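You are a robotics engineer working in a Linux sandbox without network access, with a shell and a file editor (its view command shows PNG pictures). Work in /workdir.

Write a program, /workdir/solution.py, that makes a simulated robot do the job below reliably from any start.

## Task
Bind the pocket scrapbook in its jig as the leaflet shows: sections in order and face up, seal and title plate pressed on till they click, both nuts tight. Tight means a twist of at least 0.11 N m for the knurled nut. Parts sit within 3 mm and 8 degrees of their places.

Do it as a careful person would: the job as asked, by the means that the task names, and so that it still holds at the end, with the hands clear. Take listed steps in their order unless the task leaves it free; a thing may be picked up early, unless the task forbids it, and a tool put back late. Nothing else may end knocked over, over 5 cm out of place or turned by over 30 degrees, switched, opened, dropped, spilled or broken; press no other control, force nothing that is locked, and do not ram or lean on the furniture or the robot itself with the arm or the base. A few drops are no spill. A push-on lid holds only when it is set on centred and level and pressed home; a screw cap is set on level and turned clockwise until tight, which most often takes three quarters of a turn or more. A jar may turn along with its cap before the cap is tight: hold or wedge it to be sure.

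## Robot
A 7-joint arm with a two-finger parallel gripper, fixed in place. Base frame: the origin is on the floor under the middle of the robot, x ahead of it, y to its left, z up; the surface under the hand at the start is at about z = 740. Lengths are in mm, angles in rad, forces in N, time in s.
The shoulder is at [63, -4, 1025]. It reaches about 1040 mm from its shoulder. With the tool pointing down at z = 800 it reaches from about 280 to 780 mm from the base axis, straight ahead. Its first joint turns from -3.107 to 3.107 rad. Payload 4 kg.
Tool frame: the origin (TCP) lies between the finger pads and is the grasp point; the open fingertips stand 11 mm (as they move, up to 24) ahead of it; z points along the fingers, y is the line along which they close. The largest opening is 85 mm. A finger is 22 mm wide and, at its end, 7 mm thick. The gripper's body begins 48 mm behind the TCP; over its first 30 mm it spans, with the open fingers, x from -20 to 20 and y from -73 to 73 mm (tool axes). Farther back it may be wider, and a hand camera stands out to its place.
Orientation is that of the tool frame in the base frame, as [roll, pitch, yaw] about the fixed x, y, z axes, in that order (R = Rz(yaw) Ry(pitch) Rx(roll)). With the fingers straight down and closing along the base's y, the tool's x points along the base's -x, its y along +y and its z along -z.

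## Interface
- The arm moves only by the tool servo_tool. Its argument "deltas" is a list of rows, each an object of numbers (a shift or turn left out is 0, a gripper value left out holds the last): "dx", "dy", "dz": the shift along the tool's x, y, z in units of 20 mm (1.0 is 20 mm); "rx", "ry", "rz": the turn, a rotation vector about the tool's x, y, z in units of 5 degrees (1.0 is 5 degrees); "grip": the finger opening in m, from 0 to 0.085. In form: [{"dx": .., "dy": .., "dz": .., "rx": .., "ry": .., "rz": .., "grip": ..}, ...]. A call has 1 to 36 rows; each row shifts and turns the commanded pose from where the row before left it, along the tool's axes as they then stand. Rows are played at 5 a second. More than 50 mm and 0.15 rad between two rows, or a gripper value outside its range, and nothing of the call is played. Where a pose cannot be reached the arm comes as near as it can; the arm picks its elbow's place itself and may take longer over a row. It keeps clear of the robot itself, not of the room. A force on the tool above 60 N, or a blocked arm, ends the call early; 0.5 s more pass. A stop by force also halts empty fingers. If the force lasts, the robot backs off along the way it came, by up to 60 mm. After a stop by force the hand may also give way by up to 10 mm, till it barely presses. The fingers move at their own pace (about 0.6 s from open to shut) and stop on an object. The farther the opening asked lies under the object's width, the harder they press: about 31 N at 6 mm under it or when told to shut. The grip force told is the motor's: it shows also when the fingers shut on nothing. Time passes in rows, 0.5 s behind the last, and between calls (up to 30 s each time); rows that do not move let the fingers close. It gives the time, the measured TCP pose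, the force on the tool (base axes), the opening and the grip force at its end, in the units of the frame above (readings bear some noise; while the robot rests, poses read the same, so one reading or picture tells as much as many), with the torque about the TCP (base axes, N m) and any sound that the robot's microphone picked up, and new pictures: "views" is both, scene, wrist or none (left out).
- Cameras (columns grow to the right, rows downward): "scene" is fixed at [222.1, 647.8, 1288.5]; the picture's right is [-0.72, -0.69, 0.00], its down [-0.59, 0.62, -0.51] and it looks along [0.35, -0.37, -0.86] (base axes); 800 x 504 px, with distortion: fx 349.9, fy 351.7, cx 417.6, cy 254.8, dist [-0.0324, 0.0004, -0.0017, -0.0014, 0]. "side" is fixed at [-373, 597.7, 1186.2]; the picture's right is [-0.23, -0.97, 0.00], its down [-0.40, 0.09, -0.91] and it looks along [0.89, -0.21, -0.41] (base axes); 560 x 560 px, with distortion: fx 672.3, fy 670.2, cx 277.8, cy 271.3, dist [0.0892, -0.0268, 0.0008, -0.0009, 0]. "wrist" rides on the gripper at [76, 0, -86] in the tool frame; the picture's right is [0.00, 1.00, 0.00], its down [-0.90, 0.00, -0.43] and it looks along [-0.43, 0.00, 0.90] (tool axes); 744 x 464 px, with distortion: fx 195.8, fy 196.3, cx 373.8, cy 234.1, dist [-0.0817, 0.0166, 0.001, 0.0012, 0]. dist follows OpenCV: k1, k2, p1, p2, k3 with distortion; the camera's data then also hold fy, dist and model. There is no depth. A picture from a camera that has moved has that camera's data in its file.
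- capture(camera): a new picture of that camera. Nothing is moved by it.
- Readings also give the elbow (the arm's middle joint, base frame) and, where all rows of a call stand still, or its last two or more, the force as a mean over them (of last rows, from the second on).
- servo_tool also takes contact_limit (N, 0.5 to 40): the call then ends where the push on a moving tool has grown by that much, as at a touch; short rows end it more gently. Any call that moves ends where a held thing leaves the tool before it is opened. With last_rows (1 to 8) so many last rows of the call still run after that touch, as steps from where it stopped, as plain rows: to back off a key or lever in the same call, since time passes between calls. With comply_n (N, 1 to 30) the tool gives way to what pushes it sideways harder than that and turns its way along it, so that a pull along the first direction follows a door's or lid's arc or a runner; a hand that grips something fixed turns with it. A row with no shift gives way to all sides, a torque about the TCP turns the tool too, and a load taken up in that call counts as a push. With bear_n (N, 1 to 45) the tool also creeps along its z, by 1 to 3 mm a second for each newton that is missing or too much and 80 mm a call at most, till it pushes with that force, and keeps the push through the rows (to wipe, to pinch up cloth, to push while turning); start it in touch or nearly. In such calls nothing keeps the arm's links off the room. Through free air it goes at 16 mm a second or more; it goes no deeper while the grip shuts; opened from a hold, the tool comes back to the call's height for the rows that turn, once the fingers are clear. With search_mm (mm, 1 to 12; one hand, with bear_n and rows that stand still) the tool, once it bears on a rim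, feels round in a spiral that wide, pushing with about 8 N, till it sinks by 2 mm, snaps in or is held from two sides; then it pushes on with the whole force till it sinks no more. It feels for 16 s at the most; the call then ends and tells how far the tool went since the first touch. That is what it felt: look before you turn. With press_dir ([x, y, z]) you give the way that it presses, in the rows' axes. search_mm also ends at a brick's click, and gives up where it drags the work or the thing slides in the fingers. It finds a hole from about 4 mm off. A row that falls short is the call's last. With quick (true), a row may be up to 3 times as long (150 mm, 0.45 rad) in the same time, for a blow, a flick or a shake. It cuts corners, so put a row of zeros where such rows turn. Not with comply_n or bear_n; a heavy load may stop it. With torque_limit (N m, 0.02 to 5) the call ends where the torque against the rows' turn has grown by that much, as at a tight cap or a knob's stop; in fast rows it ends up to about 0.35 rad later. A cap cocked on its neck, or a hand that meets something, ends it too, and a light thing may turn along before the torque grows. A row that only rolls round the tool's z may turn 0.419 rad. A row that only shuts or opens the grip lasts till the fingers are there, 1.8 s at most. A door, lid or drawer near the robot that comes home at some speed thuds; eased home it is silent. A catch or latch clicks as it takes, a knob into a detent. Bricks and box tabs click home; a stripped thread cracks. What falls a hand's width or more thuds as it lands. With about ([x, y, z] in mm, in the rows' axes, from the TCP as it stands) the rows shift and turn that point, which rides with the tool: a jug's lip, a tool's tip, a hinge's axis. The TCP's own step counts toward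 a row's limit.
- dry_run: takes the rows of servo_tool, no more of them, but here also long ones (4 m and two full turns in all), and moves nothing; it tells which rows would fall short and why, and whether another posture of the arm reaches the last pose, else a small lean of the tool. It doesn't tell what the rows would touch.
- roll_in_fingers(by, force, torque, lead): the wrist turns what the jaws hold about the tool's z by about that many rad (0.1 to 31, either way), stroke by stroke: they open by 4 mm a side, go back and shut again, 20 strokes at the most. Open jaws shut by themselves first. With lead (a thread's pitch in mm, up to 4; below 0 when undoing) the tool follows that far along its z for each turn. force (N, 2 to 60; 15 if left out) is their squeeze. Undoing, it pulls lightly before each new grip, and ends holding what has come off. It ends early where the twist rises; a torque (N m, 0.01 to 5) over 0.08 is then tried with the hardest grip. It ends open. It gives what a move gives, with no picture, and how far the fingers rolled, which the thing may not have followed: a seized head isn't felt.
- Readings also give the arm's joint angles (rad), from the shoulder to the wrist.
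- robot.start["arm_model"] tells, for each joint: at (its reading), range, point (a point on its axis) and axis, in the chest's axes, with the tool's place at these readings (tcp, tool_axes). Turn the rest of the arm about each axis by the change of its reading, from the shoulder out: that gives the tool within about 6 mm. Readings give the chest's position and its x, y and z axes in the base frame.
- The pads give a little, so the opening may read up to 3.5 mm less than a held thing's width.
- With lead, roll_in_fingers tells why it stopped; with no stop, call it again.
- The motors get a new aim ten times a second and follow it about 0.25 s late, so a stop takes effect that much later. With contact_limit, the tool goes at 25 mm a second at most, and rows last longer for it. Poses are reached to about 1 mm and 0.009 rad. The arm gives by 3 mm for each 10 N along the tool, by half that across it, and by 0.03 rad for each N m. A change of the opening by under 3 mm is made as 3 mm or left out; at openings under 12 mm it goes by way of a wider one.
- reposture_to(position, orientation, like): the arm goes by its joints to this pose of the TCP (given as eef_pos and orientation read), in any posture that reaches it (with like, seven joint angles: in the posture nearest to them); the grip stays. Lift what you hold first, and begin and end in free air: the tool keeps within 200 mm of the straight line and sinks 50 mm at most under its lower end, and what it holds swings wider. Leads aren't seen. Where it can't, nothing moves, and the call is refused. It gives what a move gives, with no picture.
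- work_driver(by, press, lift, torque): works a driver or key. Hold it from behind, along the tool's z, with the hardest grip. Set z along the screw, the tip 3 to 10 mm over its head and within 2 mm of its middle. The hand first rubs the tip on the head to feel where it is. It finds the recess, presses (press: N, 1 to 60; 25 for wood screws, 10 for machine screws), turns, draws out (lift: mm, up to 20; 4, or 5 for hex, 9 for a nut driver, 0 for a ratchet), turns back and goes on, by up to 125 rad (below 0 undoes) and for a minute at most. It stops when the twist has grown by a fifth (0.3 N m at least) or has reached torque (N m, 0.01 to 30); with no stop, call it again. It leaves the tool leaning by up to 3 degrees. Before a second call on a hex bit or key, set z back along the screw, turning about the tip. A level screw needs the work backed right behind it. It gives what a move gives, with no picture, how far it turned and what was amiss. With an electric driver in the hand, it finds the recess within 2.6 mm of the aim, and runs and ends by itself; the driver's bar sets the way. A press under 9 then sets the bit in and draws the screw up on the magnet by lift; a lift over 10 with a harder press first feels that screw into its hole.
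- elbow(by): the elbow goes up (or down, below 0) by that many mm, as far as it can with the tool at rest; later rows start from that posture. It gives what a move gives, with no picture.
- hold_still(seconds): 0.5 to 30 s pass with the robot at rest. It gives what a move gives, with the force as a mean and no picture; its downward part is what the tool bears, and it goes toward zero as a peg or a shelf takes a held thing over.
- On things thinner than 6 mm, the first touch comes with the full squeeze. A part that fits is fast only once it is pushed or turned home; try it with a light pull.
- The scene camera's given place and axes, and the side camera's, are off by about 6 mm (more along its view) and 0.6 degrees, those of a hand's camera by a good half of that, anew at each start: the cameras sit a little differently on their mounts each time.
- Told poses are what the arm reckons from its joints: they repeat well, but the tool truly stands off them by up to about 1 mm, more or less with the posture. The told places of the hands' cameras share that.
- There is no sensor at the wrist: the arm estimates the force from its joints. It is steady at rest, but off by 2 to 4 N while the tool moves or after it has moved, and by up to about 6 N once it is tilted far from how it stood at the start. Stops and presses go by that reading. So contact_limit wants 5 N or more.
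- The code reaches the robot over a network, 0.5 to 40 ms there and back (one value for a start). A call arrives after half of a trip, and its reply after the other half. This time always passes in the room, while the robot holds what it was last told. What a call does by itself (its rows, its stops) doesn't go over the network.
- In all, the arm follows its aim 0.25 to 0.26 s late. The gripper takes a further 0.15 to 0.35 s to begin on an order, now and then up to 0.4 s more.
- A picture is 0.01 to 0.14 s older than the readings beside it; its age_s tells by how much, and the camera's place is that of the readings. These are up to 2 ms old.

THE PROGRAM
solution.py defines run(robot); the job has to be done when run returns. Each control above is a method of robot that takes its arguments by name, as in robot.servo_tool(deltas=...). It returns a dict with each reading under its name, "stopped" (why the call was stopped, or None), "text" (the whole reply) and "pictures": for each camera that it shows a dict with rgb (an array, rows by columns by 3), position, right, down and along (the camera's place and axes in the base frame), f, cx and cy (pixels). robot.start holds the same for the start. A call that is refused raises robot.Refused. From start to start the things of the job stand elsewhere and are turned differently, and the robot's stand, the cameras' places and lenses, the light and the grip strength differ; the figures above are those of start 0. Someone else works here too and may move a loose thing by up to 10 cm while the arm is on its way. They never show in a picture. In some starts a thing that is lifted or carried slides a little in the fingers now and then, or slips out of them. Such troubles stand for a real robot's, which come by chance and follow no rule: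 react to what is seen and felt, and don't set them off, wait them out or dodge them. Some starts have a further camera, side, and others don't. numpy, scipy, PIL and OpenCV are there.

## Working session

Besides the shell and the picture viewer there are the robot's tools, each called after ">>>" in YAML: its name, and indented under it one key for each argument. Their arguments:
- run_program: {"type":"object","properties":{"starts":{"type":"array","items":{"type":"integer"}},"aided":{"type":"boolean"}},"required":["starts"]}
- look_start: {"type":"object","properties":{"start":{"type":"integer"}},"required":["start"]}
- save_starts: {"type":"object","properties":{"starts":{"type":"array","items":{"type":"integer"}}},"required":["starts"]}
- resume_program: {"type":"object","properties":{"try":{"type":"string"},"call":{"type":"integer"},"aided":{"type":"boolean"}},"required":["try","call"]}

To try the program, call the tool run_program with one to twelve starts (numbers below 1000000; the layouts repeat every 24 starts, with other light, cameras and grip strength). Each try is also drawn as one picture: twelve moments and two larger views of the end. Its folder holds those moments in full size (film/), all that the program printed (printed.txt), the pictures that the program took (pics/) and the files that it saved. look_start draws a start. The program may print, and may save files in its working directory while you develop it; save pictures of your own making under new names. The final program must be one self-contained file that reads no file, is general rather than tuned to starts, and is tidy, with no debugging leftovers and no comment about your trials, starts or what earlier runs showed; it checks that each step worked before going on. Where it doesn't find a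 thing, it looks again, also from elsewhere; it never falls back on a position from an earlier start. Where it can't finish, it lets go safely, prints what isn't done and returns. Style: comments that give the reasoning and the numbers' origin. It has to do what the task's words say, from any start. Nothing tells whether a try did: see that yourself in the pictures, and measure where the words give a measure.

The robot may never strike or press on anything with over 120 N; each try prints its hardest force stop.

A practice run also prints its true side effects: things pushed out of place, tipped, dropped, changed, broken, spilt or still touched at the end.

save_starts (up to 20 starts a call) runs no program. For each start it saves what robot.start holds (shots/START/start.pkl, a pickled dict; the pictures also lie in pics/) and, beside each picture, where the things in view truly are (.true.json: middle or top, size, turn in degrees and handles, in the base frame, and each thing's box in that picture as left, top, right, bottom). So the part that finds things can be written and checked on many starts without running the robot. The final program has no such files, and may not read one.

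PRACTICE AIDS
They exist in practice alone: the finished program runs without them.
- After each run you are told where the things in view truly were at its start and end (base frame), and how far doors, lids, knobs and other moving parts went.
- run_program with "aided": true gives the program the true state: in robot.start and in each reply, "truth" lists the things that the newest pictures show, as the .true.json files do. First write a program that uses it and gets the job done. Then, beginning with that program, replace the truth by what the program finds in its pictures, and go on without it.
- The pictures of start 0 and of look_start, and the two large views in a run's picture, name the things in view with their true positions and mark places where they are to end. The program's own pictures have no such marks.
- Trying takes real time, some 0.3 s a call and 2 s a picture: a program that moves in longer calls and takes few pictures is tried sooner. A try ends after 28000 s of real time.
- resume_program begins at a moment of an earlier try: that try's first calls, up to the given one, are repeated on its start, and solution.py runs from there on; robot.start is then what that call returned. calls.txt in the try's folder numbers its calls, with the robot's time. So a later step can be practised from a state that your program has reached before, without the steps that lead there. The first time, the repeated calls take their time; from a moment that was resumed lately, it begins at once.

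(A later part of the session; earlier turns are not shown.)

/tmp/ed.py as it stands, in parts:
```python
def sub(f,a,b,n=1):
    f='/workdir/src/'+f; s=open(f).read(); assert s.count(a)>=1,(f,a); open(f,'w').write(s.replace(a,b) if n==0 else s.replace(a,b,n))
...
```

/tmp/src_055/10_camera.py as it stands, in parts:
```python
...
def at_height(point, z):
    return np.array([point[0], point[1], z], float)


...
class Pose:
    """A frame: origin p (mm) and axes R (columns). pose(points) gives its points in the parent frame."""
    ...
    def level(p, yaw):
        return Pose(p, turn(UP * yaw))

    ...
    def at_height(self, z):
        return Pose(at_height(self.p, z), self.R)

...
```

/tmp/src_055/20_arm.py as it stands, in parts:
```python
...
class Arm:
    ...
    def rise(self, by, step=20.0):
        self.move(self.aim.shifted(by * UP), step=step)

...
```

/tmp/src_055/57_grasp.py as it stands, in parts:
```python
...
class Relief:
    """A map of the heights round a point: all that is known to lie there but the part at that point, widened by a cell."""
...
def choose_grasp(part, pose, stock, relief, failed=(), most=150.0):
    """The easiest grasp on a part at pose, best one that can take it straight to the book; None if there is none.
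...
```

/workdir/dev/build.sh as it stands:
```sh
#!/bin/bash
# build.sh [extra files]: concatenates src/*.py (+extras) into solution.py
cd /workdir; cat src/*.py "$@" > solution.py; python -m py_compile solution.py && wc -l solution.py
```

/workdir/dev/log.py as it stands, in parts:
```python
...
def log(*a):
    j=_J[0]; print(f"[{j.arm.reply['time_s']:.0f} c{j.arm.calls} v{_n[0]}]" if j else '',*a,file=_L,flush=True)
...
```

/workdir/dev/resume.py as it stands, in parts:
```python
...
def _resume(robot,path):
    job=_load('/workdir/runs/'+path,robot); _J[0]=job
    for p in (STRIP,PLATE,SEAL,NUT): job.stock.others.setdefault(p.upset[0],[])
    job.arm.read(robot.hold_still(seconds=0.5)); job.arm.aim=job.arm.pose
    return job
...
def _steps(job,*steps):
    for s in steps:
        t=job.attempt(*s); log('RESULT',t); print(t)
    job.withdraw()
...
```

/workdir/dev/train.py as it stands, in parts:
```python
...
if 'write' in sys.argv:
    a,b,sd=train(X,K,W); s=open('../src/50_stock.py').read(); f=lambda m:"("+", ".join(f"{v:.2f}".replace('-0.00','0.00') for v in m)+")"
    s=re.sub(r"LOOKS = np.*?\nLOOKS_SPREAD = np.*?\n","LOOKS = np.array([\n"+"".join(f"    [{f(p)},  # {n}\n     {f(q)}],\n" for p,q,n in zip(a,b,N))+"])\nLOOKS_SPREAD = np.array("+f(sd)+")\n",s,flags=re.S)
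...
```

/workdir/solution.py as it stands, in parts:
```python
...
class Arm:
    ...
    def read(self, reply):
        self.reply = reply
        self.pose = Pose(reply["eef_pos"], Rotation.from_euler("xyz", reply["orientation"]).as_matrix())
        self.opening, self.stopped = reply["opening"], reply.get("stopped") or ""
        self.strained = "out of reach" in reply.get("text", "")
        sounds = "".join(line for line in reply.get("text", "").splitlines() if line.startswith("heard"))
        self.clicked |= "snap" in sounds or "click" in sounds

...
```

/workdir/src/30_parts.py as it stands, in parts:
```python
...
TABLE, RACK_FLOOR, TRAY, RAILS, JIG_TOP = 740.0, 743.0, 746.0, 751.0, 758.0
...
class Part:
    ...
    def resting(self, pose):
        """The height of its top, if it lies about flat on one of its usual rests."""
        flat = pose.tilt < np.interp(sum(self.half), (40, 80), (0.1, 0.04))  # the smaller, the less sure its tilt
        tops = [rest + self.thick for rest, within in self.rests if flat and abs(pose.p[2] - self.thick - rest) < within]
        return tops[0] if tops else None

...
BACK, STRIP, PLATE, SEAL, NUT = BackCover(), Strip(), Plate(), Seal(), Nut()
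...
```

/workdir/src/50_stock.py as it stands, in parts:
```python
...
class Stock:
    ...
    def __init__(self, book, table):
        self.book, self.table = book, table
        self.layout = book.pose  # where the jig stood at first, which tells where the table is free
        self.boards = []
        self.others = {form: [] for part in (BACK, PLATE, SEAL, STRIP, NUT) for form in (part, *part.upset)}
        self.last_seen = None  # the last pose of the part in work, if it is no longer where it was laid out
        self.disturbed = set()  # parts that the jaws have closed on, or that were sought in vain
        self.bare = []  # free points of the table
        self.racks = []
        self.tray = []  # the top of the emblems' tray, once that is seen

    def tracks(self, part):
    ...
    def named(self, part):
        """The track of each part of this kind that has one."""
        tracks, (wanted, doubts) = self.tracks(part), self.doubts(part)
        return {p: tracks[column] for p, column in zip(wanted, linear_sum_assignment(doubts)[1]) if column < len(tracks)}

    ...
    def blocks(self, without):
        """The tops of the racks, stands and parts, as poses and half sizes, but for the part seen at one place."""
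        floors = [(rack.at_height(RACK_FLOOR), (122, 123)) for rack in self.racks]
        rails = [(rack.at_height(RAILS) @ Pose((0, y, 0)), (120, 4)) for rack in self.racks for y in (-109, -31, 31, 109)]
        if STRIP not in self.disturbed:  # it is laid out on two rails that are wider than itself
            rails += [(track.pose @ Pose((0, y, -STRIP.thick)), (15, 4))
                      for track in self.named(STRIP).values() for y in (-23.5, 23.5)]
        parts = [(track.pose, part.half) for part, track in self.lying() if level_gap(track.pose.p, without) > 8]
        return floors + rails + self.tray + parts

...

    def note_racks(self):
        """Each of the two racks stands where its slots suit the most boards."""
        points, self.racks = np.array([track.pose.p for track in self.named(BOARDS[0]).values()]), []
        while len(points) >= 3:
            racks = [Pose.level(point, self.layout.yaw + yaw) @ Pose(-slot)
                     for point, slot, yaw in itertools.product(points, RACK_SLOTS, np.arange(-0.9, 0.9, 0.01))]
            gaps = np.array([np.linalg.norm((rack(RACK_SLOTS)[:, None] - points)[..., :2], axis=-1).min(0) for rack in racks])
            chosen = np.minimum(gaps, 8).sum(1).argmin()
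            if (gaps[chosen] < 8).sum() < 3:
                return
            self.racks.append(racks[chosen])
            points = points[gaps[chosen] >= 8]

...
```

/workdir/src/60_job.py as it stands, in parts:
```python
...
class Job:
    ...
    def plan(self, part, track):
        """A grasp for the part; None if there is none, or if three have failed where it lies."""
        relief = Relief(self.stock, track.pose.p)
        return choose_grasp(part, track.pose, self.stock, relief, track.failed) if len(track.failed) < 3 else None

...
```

```bash
cd /workdir; python - <<'E'
import sys; sys.path.insert(0,'/tmp')
from ed import *
sub('50_stock.py',"""        if STRIP not in self.disturbed:  # it is laid out on two rails that are wider than itself
            rails += [(track.pose @ Pose((0, y, -STRIP.thick)), (15, 4))
                      for track in self.named(STRIP).values() for y in (-23.5, 23.5)]
""","")
sub('50_stock.py',"return floors + rails + self.tray + parts","return floors + rails + self.tray + self.stand + parts")
sub('50_stock.py',"""        self.tray = []  # the top of the emblems' tray, once that is seen
""","""        self.tray, self.stand = [], []  # the tops of the emblems' tray and of the strip's stand, once these are seen
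""")
sub('50_stock.py',"""    def note_racks(self):
""","""    def note_stand(self, strip):
        \"\"\"The strip is laid out across the two rails of its stand, which are wider than itself.\"\"\"
        if STRIP not in self.disturbed and STRIP.resting(strip) == RAILS + STRIP.thick:
            top = Pose.level(at_height(strip.p, RAILS), strip.yaw)
            self.stand = [(top.at_height(RACK_FLOOR), (15, 27)), *((top @ Pose((0, y, 0)), (15, 4)) for y in (-23, 23))]

    def note_racks(self):
""")
sub('60_job.py',"""        relief = Relief(self.stock, track.pose.p)
        return choose_grasp(""","""        if part is STRIP:
            self.stock.note_stand(track.pose)
        relief = Relief(self.stock, track.pose.p)
        return choose_grasp(""")
E
cat > /tmp/m.py <<'E'
def _main(robot):
    job=_resume(robot,'056_start250/state457.pkl'); job.stock.stand=[]
    p=job.stock.layout@Pose.level((25.4,159.7,-4),math.radians(-75))
    job.stock.note_stand(p); log(len(job.stock.stand))
    job.stock.disturbed.add(STRIP); job.stock.last_seen=p
    job.arm.rise(60)
    _steps(job,(job.thread,STRIP))
E
bash dev/build.sh dev/log.py dev/resume.py /tmp/m.py
```

```text
2719 solution.py
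```

>>> resume_program:
  try: "056_start250"
  call: 476

```text
start 250: the program ran to its end; ended at 725 s after 66 calls; force stops 0; side effects: none; picture: runs/058_start250/film.png
truly, at the start (base frame, mm): binding jig middle [562.0, 244.0, 751.0], turned -45.0 degrees; back cover middle [251.0, 477.0, 772.0], turned 146.0 degrees; road map section middle [753.0, 126.0, 753.0], turned -46.0 degrees; marbled section middle [264.0, 372.0, 753.0], turned -44.0 degrees; ledger section middle [655.0, 26.0, 753.0], turned -42.0 degrees; bus ticket section middle [488.0, 346.0, 753.0], turned -46.0 degrees; postage section middle [815.0, 64.0, 753.0], turned -46.0 degrees; music section middle [327.0, 310.0, 753.0], turned -44.0 degrees; blue patterned section middle [690.0, 187.0, 753.0], turned -42.0 degrees; moth section middle [363.0, 471.0, 753.0], turned -46.0 degrees; dictionary section middle [717.0, -36.0, 753.0], turned -46.0 degrees; shell section middle [426.0, 409.0, 753.0], turned -44.0 degrees; front cover middle [592.0, 87.0, 753.0], turned -44.0 degrees; brass spine strip middle [693.0, 338.0, 752.0], turned 60.0 degrees; bee seal medallion middle [429.0, 176.0, 754.0], turned -37.0 degrees; title plate middle [480.0, 138.0, 753.0], turned -37.0 degrees
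truly, at the end (base frame, mm): binding jig middle [573.0, 298.0, 751.0], turned -47.0 degrees; back cover middle [574.0, 299.0, 789.0], turned -47.0 degrees; road map section middle [573.0, 299.0, 763.0], turned -47.0 degrees; marbled section middle [574.0, 298.0, 767.0], turned -47.0 degrees; ledger section middle [574.0, 298.0, 772.0], turned -47.0 degrees; bus ticket section middle [573.0, 299.0, 776.0], turned -47.0 degrees; postage section middle [574.0, 299.0, 781.0], turned -47.0 degrees; music section middle [573.0, 299.0, 785.0], turned -47.0 degrees; blue patterned section middle [574.0, 299.0, 789.0], turned -46.0 degrees; moth section middle [574.0, 299.0, 794.0], turned -47.0 degrees; dictionary section middle [574.0, 299.0, 798.0], turned -46.0 degrees; shell section middle [574.0, 299.0, 803.0], turned -46.0 degrees; front cover middle [575.0, 299.0, 807.0], turned -46.0 degrees; brass spine strip middle [561.0, 313.0, 809.0], turned -46.0 degrees; bee seal medallion middle [563.0, 276.0, 811.0], turned -47.0 degrees; title plate middle [598.0, 309.0, 810.0], turned -46.0 degrees
None
```

```bash
cd /workdir; cut -c1-170 runs/058_start250/log.txt | head -70
```

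```text
[607 c458 v0] 3
[609 c459 v0] == thread brass strip cpu 0
[614 c463 v2]   bookfit 2 [0.15 0.19] 0.7 sup 0.69 shown 0.97
[616 c465 v3]   note brass strip []
[616 c465 v3]   note brass strip on its edge []
[626 c467 v4]   note brass strip []
[626 c467 v4]   note brass strip on its edge [('(23.6,173.2,754.4 y-74.8 t0.0)', 0.85), ('(28.9,173.5,766.8 y-74.7 t0.0)', 0.72)]
[638 c469 v5]   note brass strip on its edge [('(22.1,174.8,751.5 y-74.7 t0.0)', 0.85)]
[641 c471 v6]   locate q 0.52 (23.8,175.5,747.3 y-75.0 t0.0) from (22.1,174.8,751.5 y-74.7 t0.0)
[643 c472 v6]  grasp brass strip (23.8,175.5,747.3 y-75.0 t0.0) side 90 lean [0. 6.] roll -59 cover 3.3 open 15 at [-0. -5.] doubt 2.9
[646 c474 v6]   feel reach_down True above goal 7.9 side [-0.25  0.85] F [-0.3, 0.2, -0.9]
[647 c475 v6]   reach_down True (23.8,175.5,747.3 y-75.0 t0.0) over goal 0.2
[648 c476 v6]   grip -7 2.9 [0.0, 0.3, -1.2]
[648 c477 v7]   hold MOVED [-0.72 -1.41 -0.47] [-0.02 -0.09  0.71] sup 0.75 0.86 op 2.9
[650 c478 v7]  SET RIGHT
[650 c478 v7]   roomy (130.3,51.6,765.4 y-28.2 t31.5) tool (117.9,51.5,784.5 y64.3 t32.0) 0.0
[660 c484 v7]   feel put_down False above goal -0.2 side [ 0.35 -0.01] F [0.8, 1.8, -2.2]
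[667 c489 v7]   straighten swivel 0.01
[670 c491 v8]   note brass strip on its edge []
[679 c493 v9]   note brass strip on its edge [('(24.5,173.9,751.7 y-75.4 t0.0)', 0.72)]
[682 c495 v10]   note brass strip on its edge []
[689 c498 v11]   note brass strip [('(126.6,54.3,754.0 y-29.3 t0.4)', 0.95)]
[689 c498 v11]   note brass strip on its edge []
[697 c500 v12]   note brass strip [('(126.9,54.3,754.4 y-29.2 t0.4)', 0.95)]
[699 c502 v13]   locate q 0.81 (126.8,54.3,754.2 y-29.3 t0.0) from (126.9,54.3,754.4 y-29.2 t0.4)
[700 c503 v13]  grasp brass strip (126.8,54.3,754.2 y-29.3 t0.0) side 90 lean [0. 0.] roll -2 cover 7.5 open 25 at [0. 0.] doubt 1.1
[704 c505 v13]   feel reach_down True above goal 4.9 side [0.11 0.02] F [-2.4, -2.3, 0.0]
[706 c507 v13]   grip 6 16.0 [-0.8, -1.9, -0.8]
[706 c508 v14]   hold [-0.3  -0.11  0.08] [-0.39  0.07 -0.46] sup 0.81 0.81 op 16.0
[709 c511 v15]   bookfit 1 [-1.74 -0.51] -0.3 sup 0.74 shown 0.62
[716 c513 v16]   hold [-0.3  -0.11  0.08] [-0.39  0.07 -0.46] sup 0.79 0.8 op 16.0
[716 c513 v16]   bookfit 1 [-0.3  -0.05] -0.3 sup 0.82 shown 0.43
[719 c515 v16]   feel slide_on False above goal -0.2 side [ 0.28 -0.23] F [-1.0, -0.8, -0.9]
[719 c516 v17]   hold [-0.3  -0.11  0.08] [-0.39  0.07 -0.46] sup 0.7 0.77 op 16.0
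[719 c516 v17]   bookfit 1 [-0.23 -0.1 ] -0.5 sup 0.79 shown 0.35
[720 c517 v17]   feel slide_on False above goal 0.2 side [0.38 0.27] F [-1.2, -0.9, -0.9]
[723 c522 v19]   on_book [-0.29  0.6  -0.18] [ 0.45 -0.97  0.88] sup 0.74 q 0.74
[723 c522 v19] RESULT None
```

```bash
cd /workdir; bash dev/build.sh; python -c "import ast,sys; ast.parse(open('solution.py').read()); import solution"; awk '{ if (length($0)>m) m=length($0) } END {print "longest", m}' solution.py; grep -nE "print\(|open\(|pickle|imwrite|log\(\"|truth|start [0-9]|TODO|debug" solution.py | head; sed -n 1,75p solution.py
```

```text
2549 solution.py
longest 126
2549:    print(f"Stopped, as {trouble}. Not done: {', '.join(step[0] for step in steps)}." if steps else "The scrapbook is bound.")
"""Binds the pocket scrapbook."""
import contextlib
import copy
import functools
import itertools
import math
import re

import cv2
import numpy as np
from scipy.optimize import linear_sum_assignment, linprog
from scipy.spatial.transform import Rotation


# ---------------------------------------------------------------- geometry

UP = np.array([0.0, 0.0, 1.0])


def heading(angle):
    """Level unit vector at this angle from the base's x."""
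    return np.array([math.cos(angle), math.sin(angle), 0.0])


def bearing(vector):
    return math.atan2(vector[1], vector[0])


def wrap(angle):
    return (angle + math.pi) % (2 * math.pi) - math.pi


def turn(rotation_vector):
    return cv2.Rodrigues(np.asarray(rotation_vector, float))[0]


def turn_vector(matrix):
    return Rotation.from_matrix(matrix).as_rotvec()


def unit(vectors):
    return vectors / (np.linalg.norm(vectors, axis=-1, keepdims=True) + 1e-12)


def at_height(point, z):
    return np.array([point[0], point[1], z], float)


def level_gap(a, b):
    return math.hypot(a[0] - b[0], a[1] - b[1])


def ramp(value, bad, good):
    return float(np.clip((value - bad) / (good - bad), 0, 1))


class Pose:
    """A frame: origin p (mm) and axes R (columns). pose(points) gives its points in the parent frame."""

    def __init__(self, p, R=np.eye(3)):
        self.p, self.R = np.array(p, float), np.array(R, float)

    @staticmethod
    def level(p, yaw):
        return Pose(p, turn(UP * yaw))

    def __call__(self, points):
        return np.asarray(points, float) @ self.R.T + self.p

    def __matmul__(self, other):
        return Pose(self(other.p), self.R @ other.R)

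    def local(self, points):
        return (np.asarray(points, float) - self.p) @ self.R
```

>>> run_program:
  starts: [262,263,264,265,266,267,268,269,270,271,272,273]

```text
start 262: the program ran to its end; ended at 1106 s after 621 calls; force stops 0; side effects: none; picture: runs/059_start262/film.png
truly, at the start (base frame, mm): binding jig middle [425.0, 470.0, 751.0], turned 0.0 degrees; back cover middle [309.0, 362.0, 783.0], turned 3.0 degrees; road map section middle [617.0, 453.0, 753.0], turned -2.0 degrees; marbled section middle [134.0, 353.0, 753.0], turned 4.0 degrees; ledger section middle [618.0, 313.0, 753.0], turned 2.0 degrees; bus ticket section middle [302.0, 502.0, 753.0], turned 2.0 degrees; postage section middle [705.0, 454.0, 753.0], turned -2.0 degrees; music section middle [221.0, 358.0, 753.0], turned 4.0 degrees; blue patterned section middle [529.0, 453.0, 753.0], turned 2.0 degrees; moth section middle [126.0, 493.0, 753.0], turned 2.0 degrees; dictionary section middle [706.0, 314.0, 753.0], turned -2.0 degrees; shell section middle [214.0, 498.0, 753.0], turned 4.0 degrees; front cover middle [530.0, 313.0, 753.0], turned 0.0 degrees; brass spine strip middle [461.0, 578.0, 752.0], turned 91.0 degrees; bee seal medallion middle [394.0, 355.0, 754.0], turned -14.0 degrees; title plate middle [456.0, 340.0, 753.0], turned -14.0 degrees
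truly, at the end (base frame, mm): binding jig middle [425.0, 470.0, 751.0], turned 0.0 degrees; back cover middle [425.0, 470.0, 789.0], turned 0.0 degrees; road map section middle [425.0, 470.0, 763.0], turned 1.0 degrees; marbled section middle [424.0, 470.0, 768.0], turned 1.0 degrees; ledger section middle [425.0, 471.0, 772.0], turned 0.0 degrees; bus ticket section middle [425.0, 471.0, 777.0], turned 0.0 degrees; postage section middle [425.0, 471.0, 781.0], turned 0.0 degrees; music section middle [425.0, 470.0, 785.0], turned 0.0 degrees; blue patterned section middle [425.0, 470.0, 790.0], turned 0.0 degrees; moth section middle [425.0, 471.0, 794.0], turned 0.0 degrees; dictionary section middle [425.0, 471.0, 799.0], turned 1.0 degrees; shell section middle [425.0, 471.0, 803.0], turned 1.0 degrees; front cover middle [425.0, 471.0, 808.0], turned 1.0 degrees; brass spine strip middle [406.0, 470.0, 810.0], turned -180.0 degrees; bee seal medallion middle [434.0, 447.0, 812.0], turned 1.0 degrees; title plate middle [434.0, 495.0, 811.0], turned 1.0 degrees
The scrapbook is bound.

start 263: the program ran to its end; ended at 1302 s after 746 calls; force stops 1, the hardest at 60 N; side effects: pressed on the robot itself with the arm or base; picture: runs/059_start263/film.png
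truly, at the start (base frame, mm): binding jig middle [350.0, 527.0, 751.0], turned -45.0 degrees; back cover middle [145.0, 513.0, 781.0], turned 54.0 degrees; road map section middle [564.0, 375.0, 753.0], turned -53.0 degrees; marbled section middle [51.0, 665.0, 753.0], turned -50.0 degrees; ledger section middle [455.0, 288.0, 753.0], turned -49.0 degrees; bus ticket section middle [270.0, 616.0, 753.0], turned -52.0 degrees; postage section middle [619.0, 306.0, 753.0], turned -53.0 degrees; music section middle [106.0, 597.0, 753.0], turned -50.0 degrees; blue patterned section middle [509.0, 444.0, 753.0], turned -49.0 degrees; moth section middle [160.0, 753.0, 753.0], turned -52.0 degrees; dictionary section middle [509.0, 219.0, 753.0], turned -53.0 degrees; shell section middle [215.0, 684.0, 753.0], turned -50.0 degrees; front cover middle [400.0, 357.0, 753.0], turned -51.0 degrees; brass spine strip middle [435.0, 627.0, 752.0], turned 34.0 degrees; bee seal medallion middle [231.0, 410.0, 754.0], turned -49.0 degrees; title plate middle [273.0, 362.0, 753.0], turned -49.0 degrees
truly, at the end (base frame, mm): binding jig middle [350.0, 527.0, 751.0], turned -45.0 degrees; back cover middle [350.0, 527.0, 789.0], turned -45.0 degrees; road map section middle [350.0, 527.0, 763.0], turned -45.0 degrees; marbled section middle [350.0, 527.0, 768.0], turned -45.0 degrees; ledger section middle [350.0, 527.0, 772.0], turned -44.0 degrees; bus ticket section middle [350.0, 526.0, 777.0], turned -45.0 degrees; postage section middle [349.0, 527.0, 781.0], turned -45.0 degrees; music section middle [350.0, 527.0, 785.0], turned -45.0 degrees; blue patterned section middle [349.0, 527.0, 790.0], turned -45.0 degrees; moth section middle [350.0, 527.0, 794.0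], turned -45.0 degrees; dictionary section middle [350.0, 527.0, 799.0], turned -45.0 degrees; shell section middle [350.0, 527.0, 803.0], turned -45.0 degrees; front cover middle [350.0, 527.0, 808.0], turned -45.0 degrees; brass spine strip middle [336.0, 540.0, 810.0], turned -45.0 degrees; bee seal medallion middle [339.0, 504.0, 812.0], turned -45.0 degrees; title plate middle [373.0, 538.0, 811.0], turned -44.0 degrees
The scrapbook is bound.

start 264: the program ran to its end; ended at 1096 s after 599 calls; force stops 0; side effects: none; picture: runs/059_start264/film.png
truly, at the start (base frame, mm): binding jig middle [425.0, 470.0, 751.0], turned 0.0 degrees; back cover middle [269.0, 339.0, 783.0], turned -3.0 degrees; road map section middle [617.0, 479.0, 753.0], turned 1.0 degrees; marbled section middle [93.0, 348.0, 753.0], turned -2.0 degrees; ledger section middle [625.0, 339.0, 753.0], turned 5.0 degrees; bus ticket section middle [276.0, 479.0, 753.0], turned -4.0 degrees; postage section middle [705.0, 484.0, 753.0], turned 1.0 degrees; music section middle [181.0, 344.0, 753.0], turned -2.0 degrees; blue patterned section middle [529.0, 474.0, 753.0], turned 5.0 degrees; moth section middle [100.0, 488.0, 753.0], turned -4.0 degrees; dictionary section middle [713.0, 344.0, 753.0], turned 1.0 degrees; shell section middle [188.0, 484.0, 753.0], turned -2.0 degrees; front cover middle [537.0, 334.0, 753.0], turned 3.0 degrees; brass spine strip middle [410.0, 597.0, 752.0], turned 82.0 degrees; bee seal medallion middle [380.0, 349.0, 754.0], turned 5.0 degrees; title plate middle [444.0, 355.0, 753.0], turned 5.0 degrees
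truly, at the end (base frame, mm): binding jig middle [425.0, 470.0, 751.0], turned 0.0 degrees; back cover middle [425.0, 470.0, 789.0], turned -1.0 degrees; road map section middle [425.0, 469.0, 763.0], turned -1.0 degrees; marbled section middle [425.0, 470.0, 768.0], turned 0.0 degrees; ledger section middle [425.0, 469.0, 772.0], turned -1.0 degrees; bus ticket section middle [425.0, 470.0, 777.0], turned -1.0 degrees; postage section middle [426.0, 470.0, 781.0], turned 0.0 degrees; music section middle [426.0, 470.0, 785.0], turned 0.0 degrees; blue patterned section middle [425.0, 469.0, 790.0], turned -1.0 degrees; moth section middle [425.0, 470.0, 794.0], turned -1.0 degrees; dictionary section middle [425.0, 470.0, 799.0], turned -1.0 degrees; shell section middle [425.0, 470.0, 803.0], turned -1.0 degrees; front cover middle [425.0, 470.0, 808.0], turned -1.0 degrees; brass spine strip middle [406.0, 470.0, 810.0], turned 179.0 degrees; bee seal medallion middle [434.0, 446.0, 812.0], turned 0.0 degrees; title plate middle [435.0, 494.0, 811.0], turned 0.0 degrees
The scrapbook is bound.

start 265: the program ran to its end; ended at 1212 s after 682 calls; force stops 0; side effects: none; picture: runs/059_start265/film.png
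truly, at the start (base frame, mm): binding jig middle [425.0, 470.0, 751.0], turned 0.0 degrees; back cover middle [299.0, 362.0, 780.0], turned 68.0 degrees; road map section middle [634.0, 502.0, 753.0], turned -1.0 degrees; marbled section middle [121.0, 389.0, 753.0], turned -4.0 degrees; ledger section middle [638.0, 362.0, 753.0], turned 3.0 degrees; bus ticket section middle [309.0, 513.0, 753.0], turned -6.0 degrees; postage section middle [722.0, 504.0, 753.0], turned -1.0 degrees; music section middle [209.0, 381.0, 753.0], turned -4.0 degrees; blue patterned section middle [546.0, 500.0, 753.0], turned 3.0 degrees; moth section middle [134.0, 529.0, 753.0], turned -6.0 degrees; dictionary section middle [726.0, 364.0, 753.0], turned -1.0 degrees; shell section middle [222.0, 521.0, 753.0], turned -4.0 degrees; front cover middle [550.0, 360.0, 753.0], turned 1.0 degrees; brass spine strip middle [422.0, 596.0, 752.0], turned 87.0 degrees; bee seal medallion middle [406.0, 315.0, 754.0], turned -10.0 degrees; title plate middle [469.0, 304.0, 753.0], turned -10.0 degrees
truly, at the end (base frame, mm): binding jig middle [425.0, 470.0, 751.0], turned 0.0 degrees; back cover middle [425.0, 470.0, 789.0], turned 0.0 degrees; road map section middle [425.0, 469.0, 763.0], turned 0.0 degrees; marbled section middle [425.0, 470.0, 768.0], turned 0.0 degrees; ledger section middle [425.0, 469.0, 772.0], turned 0.0 degrees; bus ticket section middle [425.0, 470.0, 777.0], turned 1.0 degrees; postage section middle [425.0, 470.0, 781.0], turned 1.0 degrees; music section middle [425.0, 469.0, 785.0], turned 0.0 degrees; blue patterned section middle [425.0, 469.0, 790.0], turned 0.0 degrees; moth section middle [425.0, 469.0, 794.0], turned 0.0 degrees; dictionary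 section middle [425.0, 470.0, 799.0], turned 0.0 degrees; shell section middle [425.0, 469.0, 803.0], turned 0.0 degrees; front cover middle [424.0, 470.0, 808.0], turned 0.0 degrees; brass spine strip middle [406.0, 470.0, 810.0], turned -180.0 degrees; bee seal medallion middle [434.0, 446.0, 812.0], turned 0.0 degrees; title plate middle [433.0, 494.0, 811.0], turned 0.0 degrees
The scrapbook is bound.

start 266: the program ran to its end; ended at 974 s after 277 calls; force stops 0; side effects: none; picture: runs/059_start266/film.png
truly, at the start (base frame, mm): binding jig middle [425.0, 470.0, 751.0], turned 0.0 degrees; back cover middle [272.0, 334.0, 783.0], turned 172.0 degrees; road map section middle [628.0, 545.0, 753.0], turned 14.0 degrees; marbled section middle [71.0, 354.0, 753.0], turned -7.0 degrees; ledger section middle [667.0, 410.0, 753.0], turned 18.0 degrees; bus ticket section middle [264.0, 468.0, 753.0], turned -9.0 degrees; postage section middle [713.0, 569.0, 753.0], turned 14.0 degrees; music section middle [158.0, 342.0, 753.0], turned -7.0 degrees; blue patterned section middle [544.0, 520.0, 753.0], turned 18.0 degrees; moth section middle [90.0, 492.0, 753.0], turned -9.0 degrees; dictionary section middle [751.0, 434.0, 753.0], turned 14.0 degrees; shell section middle [177.0, 480.0, 753.0], turned -7.0 degrees; front cover middle [582.0, 386.0, 753.0], turned 16.0 degrees; brass spine strip middle [392.0, 591.0, 752.0], turned 102.0 degrees; bee seal medallion middle [396.0, 309.0, 754.0], turned -13.0 degrees; title plate middle [459.0, 295.0, 753.0], turned -13.0 degrees
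truly, at the end (base frame, mm): binding jig middle [425.0, 468.0, 751.0], turned 1.0 degrees; back cover middle [301.0, 329.0, 751.0], turned -6.0 degrees; road map section middle [628.0, 545.0, 753.0], turned 14.0 degrees; marbled section middle [71.0, 354.0, 753.0], turned -7.0 degrees; ledger section middle [667.0, 410.0, 753.0], turned 18.0 degrees; bus ticket section middle [264.0, 468.0, 753.0], turned -9.0 degrees; postage section middle [713.0, 569.0, 753.0], turned 14.0 degrees; music section middle [158.0, 342.0, 753.0], turned -7.0 degrees; blue patterned section middle [544.0, 520.0, 753.0], turned 18.0 degrees; moth section middle [90.0, 492.0, 753.0], turned -9.0 degrees; dictionary section middle [751.0, 434.0, 753.0], turned 14.0 degrees; shell section middle [177.0, 480.0, 753.0], turned -7.0 degrees; front cover middle [582.0, 386.0, 753.0], turned 16.0 degrees; brass spine strip middle [392.0, 591.0, 752.0], turned 102.0 degrees; bee seal medallion middle [396.0, 309.0, 754.0], turned -13.0 degrees; title plate middle [459.0, 295.0, 753.0], turned -13.0 degrees
Stopped, as the back cover is not in sight. Not done: back cover, telling the sections apart, road map section, marbled section, ledger section, bus ticket section, postage section, music section, blue patterned section, moth section, dictionary section, shell section, front cover, title plate, seal, brass strip, first nut, second nut.

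start 267: the program ran to its end; ended at 1246 s after 701 calls; force stops 0; side effects: none; picture: runs/059_start267/film.png
truly, at the start (base frame, mm): binding jig middle [385.0, -492.0, 751.0], turned -135.0 degrees; back cover middle [636.0, -208.0, 777.0], turned 87.0 degrees; road map section middle [239.0, -677.0, 753.0], turned -149.0 degrees; marbled section middle [553.0, -252.0, 753.0], turned -130.0 degrees; ledger section middle [162.0, -560.0, 753.0], turned -145.0 degrees; bus ticket section middle [545.0, -477.0, 753.0], turned -132.0 degrees; postage section middle [166.0, -725.0, 753.0], turned -149.0 degrees; music section middle [496.0, -319.0, 753.0], turned -130.0 degrees; blue patterned section middle [313.0, -628.0, 753.0], turned -145.0 degrees; moth section middle [660.0, -343.0, 753.0], turned -132.0 degrees; dictionary section middle [89.0, -608.0, 753.0], turned -149.0 degrees; shell section middle [602.0, -410.0, 753.0], turned -130.0 degrees; front cover middle [235.0, -511.0, 753.0], turned -147.0 degrees; brass spine strip middle [470.0, -574.0, 752.0], turned -35.0 degrees; bee seal medallion middle [321.0, -340.0, 754.0], turned -155.0 degrees; title plate middle [263.0, -367.0, 753.0], turned -155.0 degrees
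truly, at the end (base frame, mm): binding jig middle [385.0, -491.0, 751.0], turned -135.0 degrees; back cover middle [385.0, -492.0, 789.0], turned -134.0 degrees; road map section middle [386.0, -491.0, 763.0], turned -134.0 degrees; marbled section middle [385.0, -492.0, 768.0], turned -134.0 degrees; ledger section middle [385.0, -491.0, 772.0], turned -135.0 degrees; bus ticket section middle [385.0, -491.0, 777.0], turned -135.0 degrees; postage section middle [385.0, -491.0, 781.0], turned -134.0 degrees; music section middle [386.0, -491.0, 785.0], turned -135.0 degrees; blue patterned section middle [386.0, -491.0, 790.0], turned -135.0 degrees; moth section middle [385.0, -491.0, 794.0], turned -135.0 degrees; dictionary section middle [385.0, -491.0, 799.0], turned -135.0 degrees; shell section middle [386.0, -491.0, 803.0], turned -134.0 degrees; front cover middle [386.0, -491.0, 808.0], turned -134.0 degrees; brass spine strip middle [399.0, -477.0, 810.0], turned 45.0 degrees; bee seal medallion middle [362.0, -481.0, 812.0], turned -136.0 degrees; title plate middle [397.0, -514.0, 811.0], turned -134.0 degrees
The scrapbook is bound.

start 268: the program ran to its end; ended at 1185 s after 679 calls; force stops 0; side effects: none; picture: runs/059_start268/film.png
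truly, at the start (base frame, mm): binding jig middle [470.0, -375.0, 751.0], turned -90.0 degrees; back cover middle [369.0, -242.0, 783.0], turned -98.0 degrees; road map section middle [541.0, -617.0, 753.0], turned -95.0 degrees; marbled section middle [393.0, -68.0, 753.0], turned -97.0 degrees; ledger section middle [401.0, -610.0, 753.0], turned -91.0 degrees; bus ticket section middle [507.0, -261.0, 753.0], turned -99.0 degrees; postage section middle [537.0, -705.0, 753.0], turned -95.0 degrees; music section middle [381.0, -155.0, 753.0], turned -97.0 degrees; blue patterned section middle [545.0, -529.0, 753.0], turned -91.0 degrees; moth section middle [531.0, -87.0, 753.0], turned -99.0 degrees; dictionary section middle [397.0, -698.0, 753.0], turned -95.0 degrees; shell section middle [519.0, -174.0, 753.0], turned -97.0 degrees; front cover middle [405.0, -522.0, 753.0], turned -93.0 degrees; brass spine strip middle [634.0, -390.0, 752.0], turned -9.0 degrees; bee seal medallion middle [336.0, -377.0, 754.0], turned -99.0 degrees; title plate middle [326.0, -440.0, 753.0], turned -99.0 degrees
truly, at the end (base frame, mm): binding jig middle [470.0, -375.0, 751.0], turned -90.0 degrees; back cover middle [470.0, -375.0, 789.0], turned -91.0 degrees; road map section middle [470.0, -375.0, 763.0], turned -91.0 degrees; marbled section middle [470.0, -375.0, 768.0], turned -91.0 degrees; ledger section middle [470.0, -375.0, 772.0], turned -91.0 degrees; bus ticket section middle [470.0, -374.0, 777.0], turned -91.0 degrees; postage section middle [471.0, -374.0, 781.0], turned -91.0 degrees; music section middle [470.0, -375.0, 785.0], turned -91.0 degrees; blue patterned section middle [470.0, -375.0, 790.0], turned -91.0 degrees; moth section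 middle [470.0, -375.0, 794.0], turned -91.0 degrees; dictionary section middle [470.0, -375.0, 799.0], turned -90.0 degrees; shell section middle [470.0, -375.0, 803.0], turned -91.0 degrees; front cover middle [470.0, -375.0, 808.0], turned -90.0 degrees; brass spine strip middle [470.0, -355.0, 810.0], turned 89.0 degrees; bee seal medallion middle [446.0, -384.0, 812.0], turned -92.0 degrees; title plate middle [494.0, -384.0, 811.0], turned -91.0 degrees
The scrapbook is bound.

start 269: the program ran to its end; ended at 1043 s after 778 calls; force stops 0; side effects: none; picture: runs/059_start269/film.png
truly, at the start (base frame, mm): binding jig middle [387.0, 446.0, 751.0], turned 2.0 degrees; back cover middle [390.0, 611.0, 784.0], turned -89.0 degrees; road map section middle [621.0, 478.0, 753.0], turned -6.0 degrees; marbled section middle [30.0, 371.0, 753.0], turned 5.0 degrees; ledger section middle [612.0, 338.0, 753.0], turned -2.0 degrees; bus ticket section middle [197.0, 522.0, 753.0], turned 3.0 degrees; postage section middle [709.0, 472.0, 753.0], turned -6.0 degrees; music section middle [118.0, 377.0, 753.0], turned 5.0 degrees; blue patterned section middle [533.0, 484.0, 753.0], turned -2.0 degrees; moth section middle [21.0, 511.0, 753.0], turned 3.0 degrees; dictionary section middle [699.0, 332.0, 753.0], turned -6.0 degrees; shell section middle [109.0, 516.0, 753.0], turned 5.0 degrees; front cover middle [524.0, 344.0, 753.0], turned -4.0 degrees; brass spine strip middle [450.0, 619.0, 752.0], turned 88.0 degrees; bee seal medallion middle [318.0, 285.0, 754.0], turned -2.0 degrees; title plate middle [382.0, 283.0, 753.0], turned -2.0 degrees
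truly, at the end (base frame, mm): binding jig middle [387.0, 446.0, 751.0], turned 2.0 degrees; back cover middle [388.0, 446.0, 789.0], turned 2.0 degrees; road map section middle [388.0, 446.0, 763.0], turned 1.0 degrees; marbled section middle [387.0, 446.0, 767.0], turned 2.0 degrees; ledger section middle [388.0, 445.0, 772.0], turned 1.0 degrees; bus ticket section middle [387.0, 445.0, 776.0], turned 2.0 degrees; postage section middle [387.0, 445.0, 781.0], turned 2.0 degrees; music section middle [387.0, 446.0, 785.0], turned 2.0 degrees; blue patterned section middle [388.0, 445.0, 789.0], turned 2.0 degrees; moth section middle [388.0, 446.0, 794.0], turned 2.0 degrees; dictionary section middle [388.0, 446.0, 798.0], turned 2.0 degrees; shell section middle [388.0, 445.0, 803.0], turned 2.0 degrees; front cover middle [388.0, 446.0, 807.0], turned 2.0 degrees; brass spine strip middle [452.0, 619.0, 752.0], turned 89.0 degrees; bee seal medallion middle [318.0, 285.0, 754.0], turned -2.0 degrees; title plate middle [396.0, 471.0, 811.0], turned 1.0 degrees
Stopped, as the seal is not in sight. Not done: seal, brass strip, first nut, second nut.

start 270: the program ran to its end; ended at 1201 s after 692 calls; force stops 1, the hardest at 60 N; side effects: none; picture: runs/059_start270/film.png
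truly, at the start (base frame, mm): binding jig middle [425.0, 470.0, 751.0], turned 0.0 degrees; back cover middle [261.0, 325.0, 783.0], turned -17.0 degrees; road map section middle [630.0, 484.0, 753.0], turned -7.0 degrees; marbled section middle [93.0, 377.0, 753.0], turned -16.0 degrees; ledger section middle [618.0, 344.0, 753.0], turned -3.0 degrees; bus ticket section middle [302.0, 459.0, 753.0], turned -18.0 degrees; postage section middle [717.0, 476.0, 753.0], turned -7.0 degrees; music section middle [177.0, 351.0, 753.0], turned -16.0 degrees; blue patterned section middle [542.0, 491.0, 753.0], turned -3.0 degrees; moth section middle [134.0, 511.0, 753.0], turned -18.0 degrees; dictionary section middle [706.0, 337.0, 753.0], turned -7.0 degrees; shell section middle [218.0, 485.0, 753.0], turned -16.0 degrees; front cover middle [531.0, 351.0, 753.0], turned -5.0 degrees; brass spine strip middle [420.0, 594.0, 752.0], turned 76.0 degrees; bee seal medallion middle [390.0, 292.0, 754.0], turned 14.0 degrees; title plate middle [453.0, 308.0, 753.0], turned 14.0 degrees
truly, at the end (base frame, mm): binding jig middle [425.0, 470.0, 751.0], turned 0.0 degrees; back cover middle [425.0, 470.0, 789.0], turned 0.0 degrees; road map section middle [425.0, 469.0, 763.0], turned 0.0 degrees; marbled section middle [425.0, 470.0, 768.0], turned 1.0 degrees; ledger section middle [425.0, 470.0, 772.0], turned 0.0 degrees; bus ticket section middle [425.0, 470.0, 777.0], turned 0.0 degrees; postage section middle [425.0, 470.0, 781.0], turned 1.0 degrees; music section middle [425.0, 470.0, 785.0], turned 0.0 degrees; blue patterned section middle [425.0, 469.0, 790.0], turned 0.0 degrees; moth section middle [425.0, 470.0, 794.0], turned 0.0 degrees; dictionary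 section middle [425.0, 470.0, 799.0], turned 0.0 degrees; shell section middle [425.0, 470.0, 803.0], turned 0.0 degrees; front cover middle [425.0, 470.0, 808.0], turned 1.0 degrees; brass spine strip middle [406.0, 469.0, 810.0], turned 180.0 degrees; bee seal medallion middle [434.0, 446.0, 812.0], turned 1.0 degrees; title plate middle [434.0, 494.0, 811.0], turned 1.0 degrees
The scrapbook is bound.

start 271: the program ran to its end; ended at 1589 s after 575 calls; force stops 0; side effects: none; picture: runs/059_start271/film.png
truly, at the start (base frame, mm): binding jig middle [361.0, 525.0, 751.0], turned 6.0 degrees; back cover middle [-43.0, 523.0, 774.0], turned 102.0 degrees; road map section middle [604.0, 518.0, 753.0], turned 1.0 degrees; marbled section middle [37.0, 395.0, 753.0], turned -3.0 degrees; ledger section middle [612.0, 379.0, 753.0], turned 5.0 degrees; bus ticket section middle [223.0, 522.0, 753.0], turned -5.0 degrees; postage section middle [691.0, 523.0, 753.0], turned 1.0 degrees; music section middle [125.0, 389.0, 753.0], turned -3.0 degrees; blue patterned section middle [516.0, 513.0, 753.0], turned 5.0 degrees; moth section middle [47.0, 535.0, 753.0], turned -5.0 degrees; dictionary section middle [699.0, 384.0, 753.0], turned 1.0 degrees; shell section middle [135.0, 528.0, 753.0], turned -3.0 degrees; front cover middle [524.0, 374.0, 753.0], turned 3.0 degrees; brass spine strip middle [377.0, 655.0, 752.0], turned 94.0 degrees; bee seal medallion middle [358.0, 350.0, 754.0], turned 9.0 degrees; title plate middle [421.0, 361.0, 753.0], turned 9.0 degrees
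truly, at the end (base frame, mm): binding jig middle [361.0, 525.0, 751.0], turned 6.0 degrees; back cover middle [361.0, 525.0, 789.0], turned 6.0 degrees; road map section middle [360.0, 525.0, 763.0], turned 6.0 degrees; marbled section middle [361.0, 525.0, 767.0], turned 6.0 degrees; ledger section middle [361.0, 525.0, 772.0], turned 7.0 degrees; bus ticket section middle [360.0, 525.0, 776.0], turned 6.0 degrees; postage section middle [360.0, 525.0, 781.0], turned 6.0 degrees; music section middle [361.0, 525.0, 785.0], turned 6.0 degrees; blue patterned section middle [361.0, 525.0, 790.0], turned 6.0 degrees; moth section middle [361.0, 525.0, 794.0], turned 6.0 degrees; dictionary section middle [360.0, 525.0, 798.0], turned 6.0 degrees; shell section middle [361.0, 525.0, 803.0], turned 6.0 degrees; front cover middle [444.0, 514.0, 742.0], turned -174.0 degrees; brass spine strip middle [377.0, 655.0, 752.0], turned 94.0 degrees; bee seal medallion middle [358.0, 350.0, 754.0], turned 9.0 degrees; title plate middle [421.0, 361.0, 753.0], turned 9.0 degrees
Stopped, as the front cover is not in sight. Not done: front cover, title plate, seal, brass strip, first nut, second nut.

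start 272: the program ran to its end; ended at 1199 s after 686 calls; force stops 1, the hardest at 60 N; side effects: none; picture: runs/059_start272/film.png
truly, at the start (base frame, mm): binding jig middle [366.0, 510.0, 751.0], turned 179.0 degrees; back cover middle [188.0, 412.0, 781.0], turned -5.0 degrees; road map section middle [571.0, 563.0, 753.0], turned 4.0 degrees; marbled section middle [38.0, 414.0, 753.0], turned -7.0 degrees; ledger section middle [586.0, 424.0, 753.0], turned 8.0 degrees; bus ticket section middle [233.0, 527.0, 753.0], turned -9.0 degrees; postage section middle [659.0, 572.0, 753.0], turned 4.0 degrees; music section middle [125.0, 401.0, 753.0], turned -7.0 degrees; blue patterned section middle [484.0, 554.0, 753.0], turned 8.0 degrees; moth section middle [58.0, 552.0, 753.0], turned -9.0 degrees; dictionary section middle [673.0, 433.0, 753.0], turned 4.0 degrees; shell section middle [146.0, 540.0, 753.0], turned -7.0 degrees; front cover middle [498.0, 415.0, 753.0], turned 6.0 degrees; brass spine strip middle [366.0, 642.0, 752.0], turned 70.0 degrees; bee seal medallion middle [315.0, 358.0, 754.0], turned 8.0 degrees; title plate middle [378.0, 367.0, 753.0], turned 8.0 degrees
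truly, at the end (base frame, mm): binding jig middle [366.0, 510.0, 751.0], turned 179.0 degrees; back cover middle [366.0, 509.0, 789.0], turned -1.0 degrees; road map section middle [366.0, 510.0, 763.0], turned -2.0 degrees; marbled section middle [366.0, 510.0, 768.0], turned -2.0 degrees; ledger section middle [366.0, 510.0, 772.0], turned -2.0 degrees; bus ticket section middle [366.0, 509.0, 777.0], turned -1.0 degrees; postage section middle [366.0, 510.0, 781.0], turned -1.0 degrees; music section middle [366.0, 509.0, 785.0], turned -1.0 degrees; blue patterned section middle [366.0, 510.0, 790.0], turned -1.0 degrees; moth section middle [366.0, 510.0, 794.0], turned -1.0 degrees; dictionary section middle [366.0, 510.0, 799.0], turned -1.0 degrees; shell section middle [366.0, 509.0, 803.0], turned -1.0 degrees; front cover middle [366.0, 509.0, 808.0], turned -1.0 degrees; brass spine strip middle [347.0, 509.0, 810.0], turned 179.0 degrees; bee seal medallion middle [374.0, 485.0, 812.0], turned -1.0 degrees; title plate middle [375.0, 533.0, 811.0], turned -2.0 degrees
The scrapbook is bound.

start 273: the program ran to its end; ended at 1160 s after 634 calls; force stops 0; side effects: none; picture: runs/059_start273/film.png
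truly, at the start (base frame, mm): binding jig middle [225.0, 570.0, 751.0], turned 0.0 degrees; back cover middle [65.0, 493.0, 783.0], turned -178.0 degrees; road map section middle [495.0, 581.0, 753.0], turned -11.0 degrees; marbled section middle [-89.0, 482.0, 753.0], turned -1.0 degrees; ledger section middle [472.0, 443.0, 753.0], turned -7.0 degrees; bus ticket section middle [92.0, 615.0, 753.0], turned -3.0 degrees; postage section middle [582.0, 567.0, 753.0], turned -11.0 degrees; music section middle [-1.0, 478.0, 753.0], turned -1.0 degrees; blue patterned section middle [408.0, 595.0, 753.0], turned -7.0 degrees; moth section middle [-83.0, 621.0, 753.0], turned -3.0 degrees; dictionary section middle [559.0, 429.0, 753.0], turned -11.0 degrees; shell section middle [4.0, 618.0, 753.0], turned -1.0 degrees; front cover middle [385.0, 457.0, 753.0], turned -9.0 degrees; brass spine strip middle [220.0, 727.0, 752.0], turned 81.0 degrees; bee seal medallion middle [225.0, 448.0, 754.0], turned -16.0 degrees; title plate middle [287.0, 430.0, 753.0], turned -16.0 degrees
truly, at the end (base frame, mm): binding jig middle [225.0, 570.0, 751.0], turned 0.0 degrees; back cover middle [225.0, 570.0, 789.0], turned 0.0 degrees; road map section middle [226.0, 569.0, 763.0], turned -1.0 degrees; marbled section middle [226.0, 570.0, 768.0], turned 0.0 degrees; ledger section middle [225.0, 569.0, 772.0], turned 0.0 degrees; bus ticket section middle [225.0, 570.0, 777.0], turned 0.0 degrees; postage section middle [226.0, 569.0, 781.0], turned 0.0 degrees; music section middle [226.0, 569.0, 785.0], turned 0.0 degrees; blue patterned section middle [226.0, 570.0, 790.0], turned 0.0 degrees; moth section middle [225.0, 570.0, 794.0], turned 0.0 degrees; dictionary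 section middle [225.0, 570.0, 799.0], turned 0.0 degrees; shell section middle [225.0, 570.0, 803.0], turned 0.0 degrees; front cover middle [225.0, 570.0, 808.0], turned 0.0 degrees; brass spine strip middle [206.0, 569.0, 810.0], turned 180.0 degrees; bee seal medallion middle [234.0, 546.0, 812.0], turned -1.0 degrees; title plate middle [234.0, 594.0, 811.0], turned 0.0 degrees
The scrapbook is bound.
```

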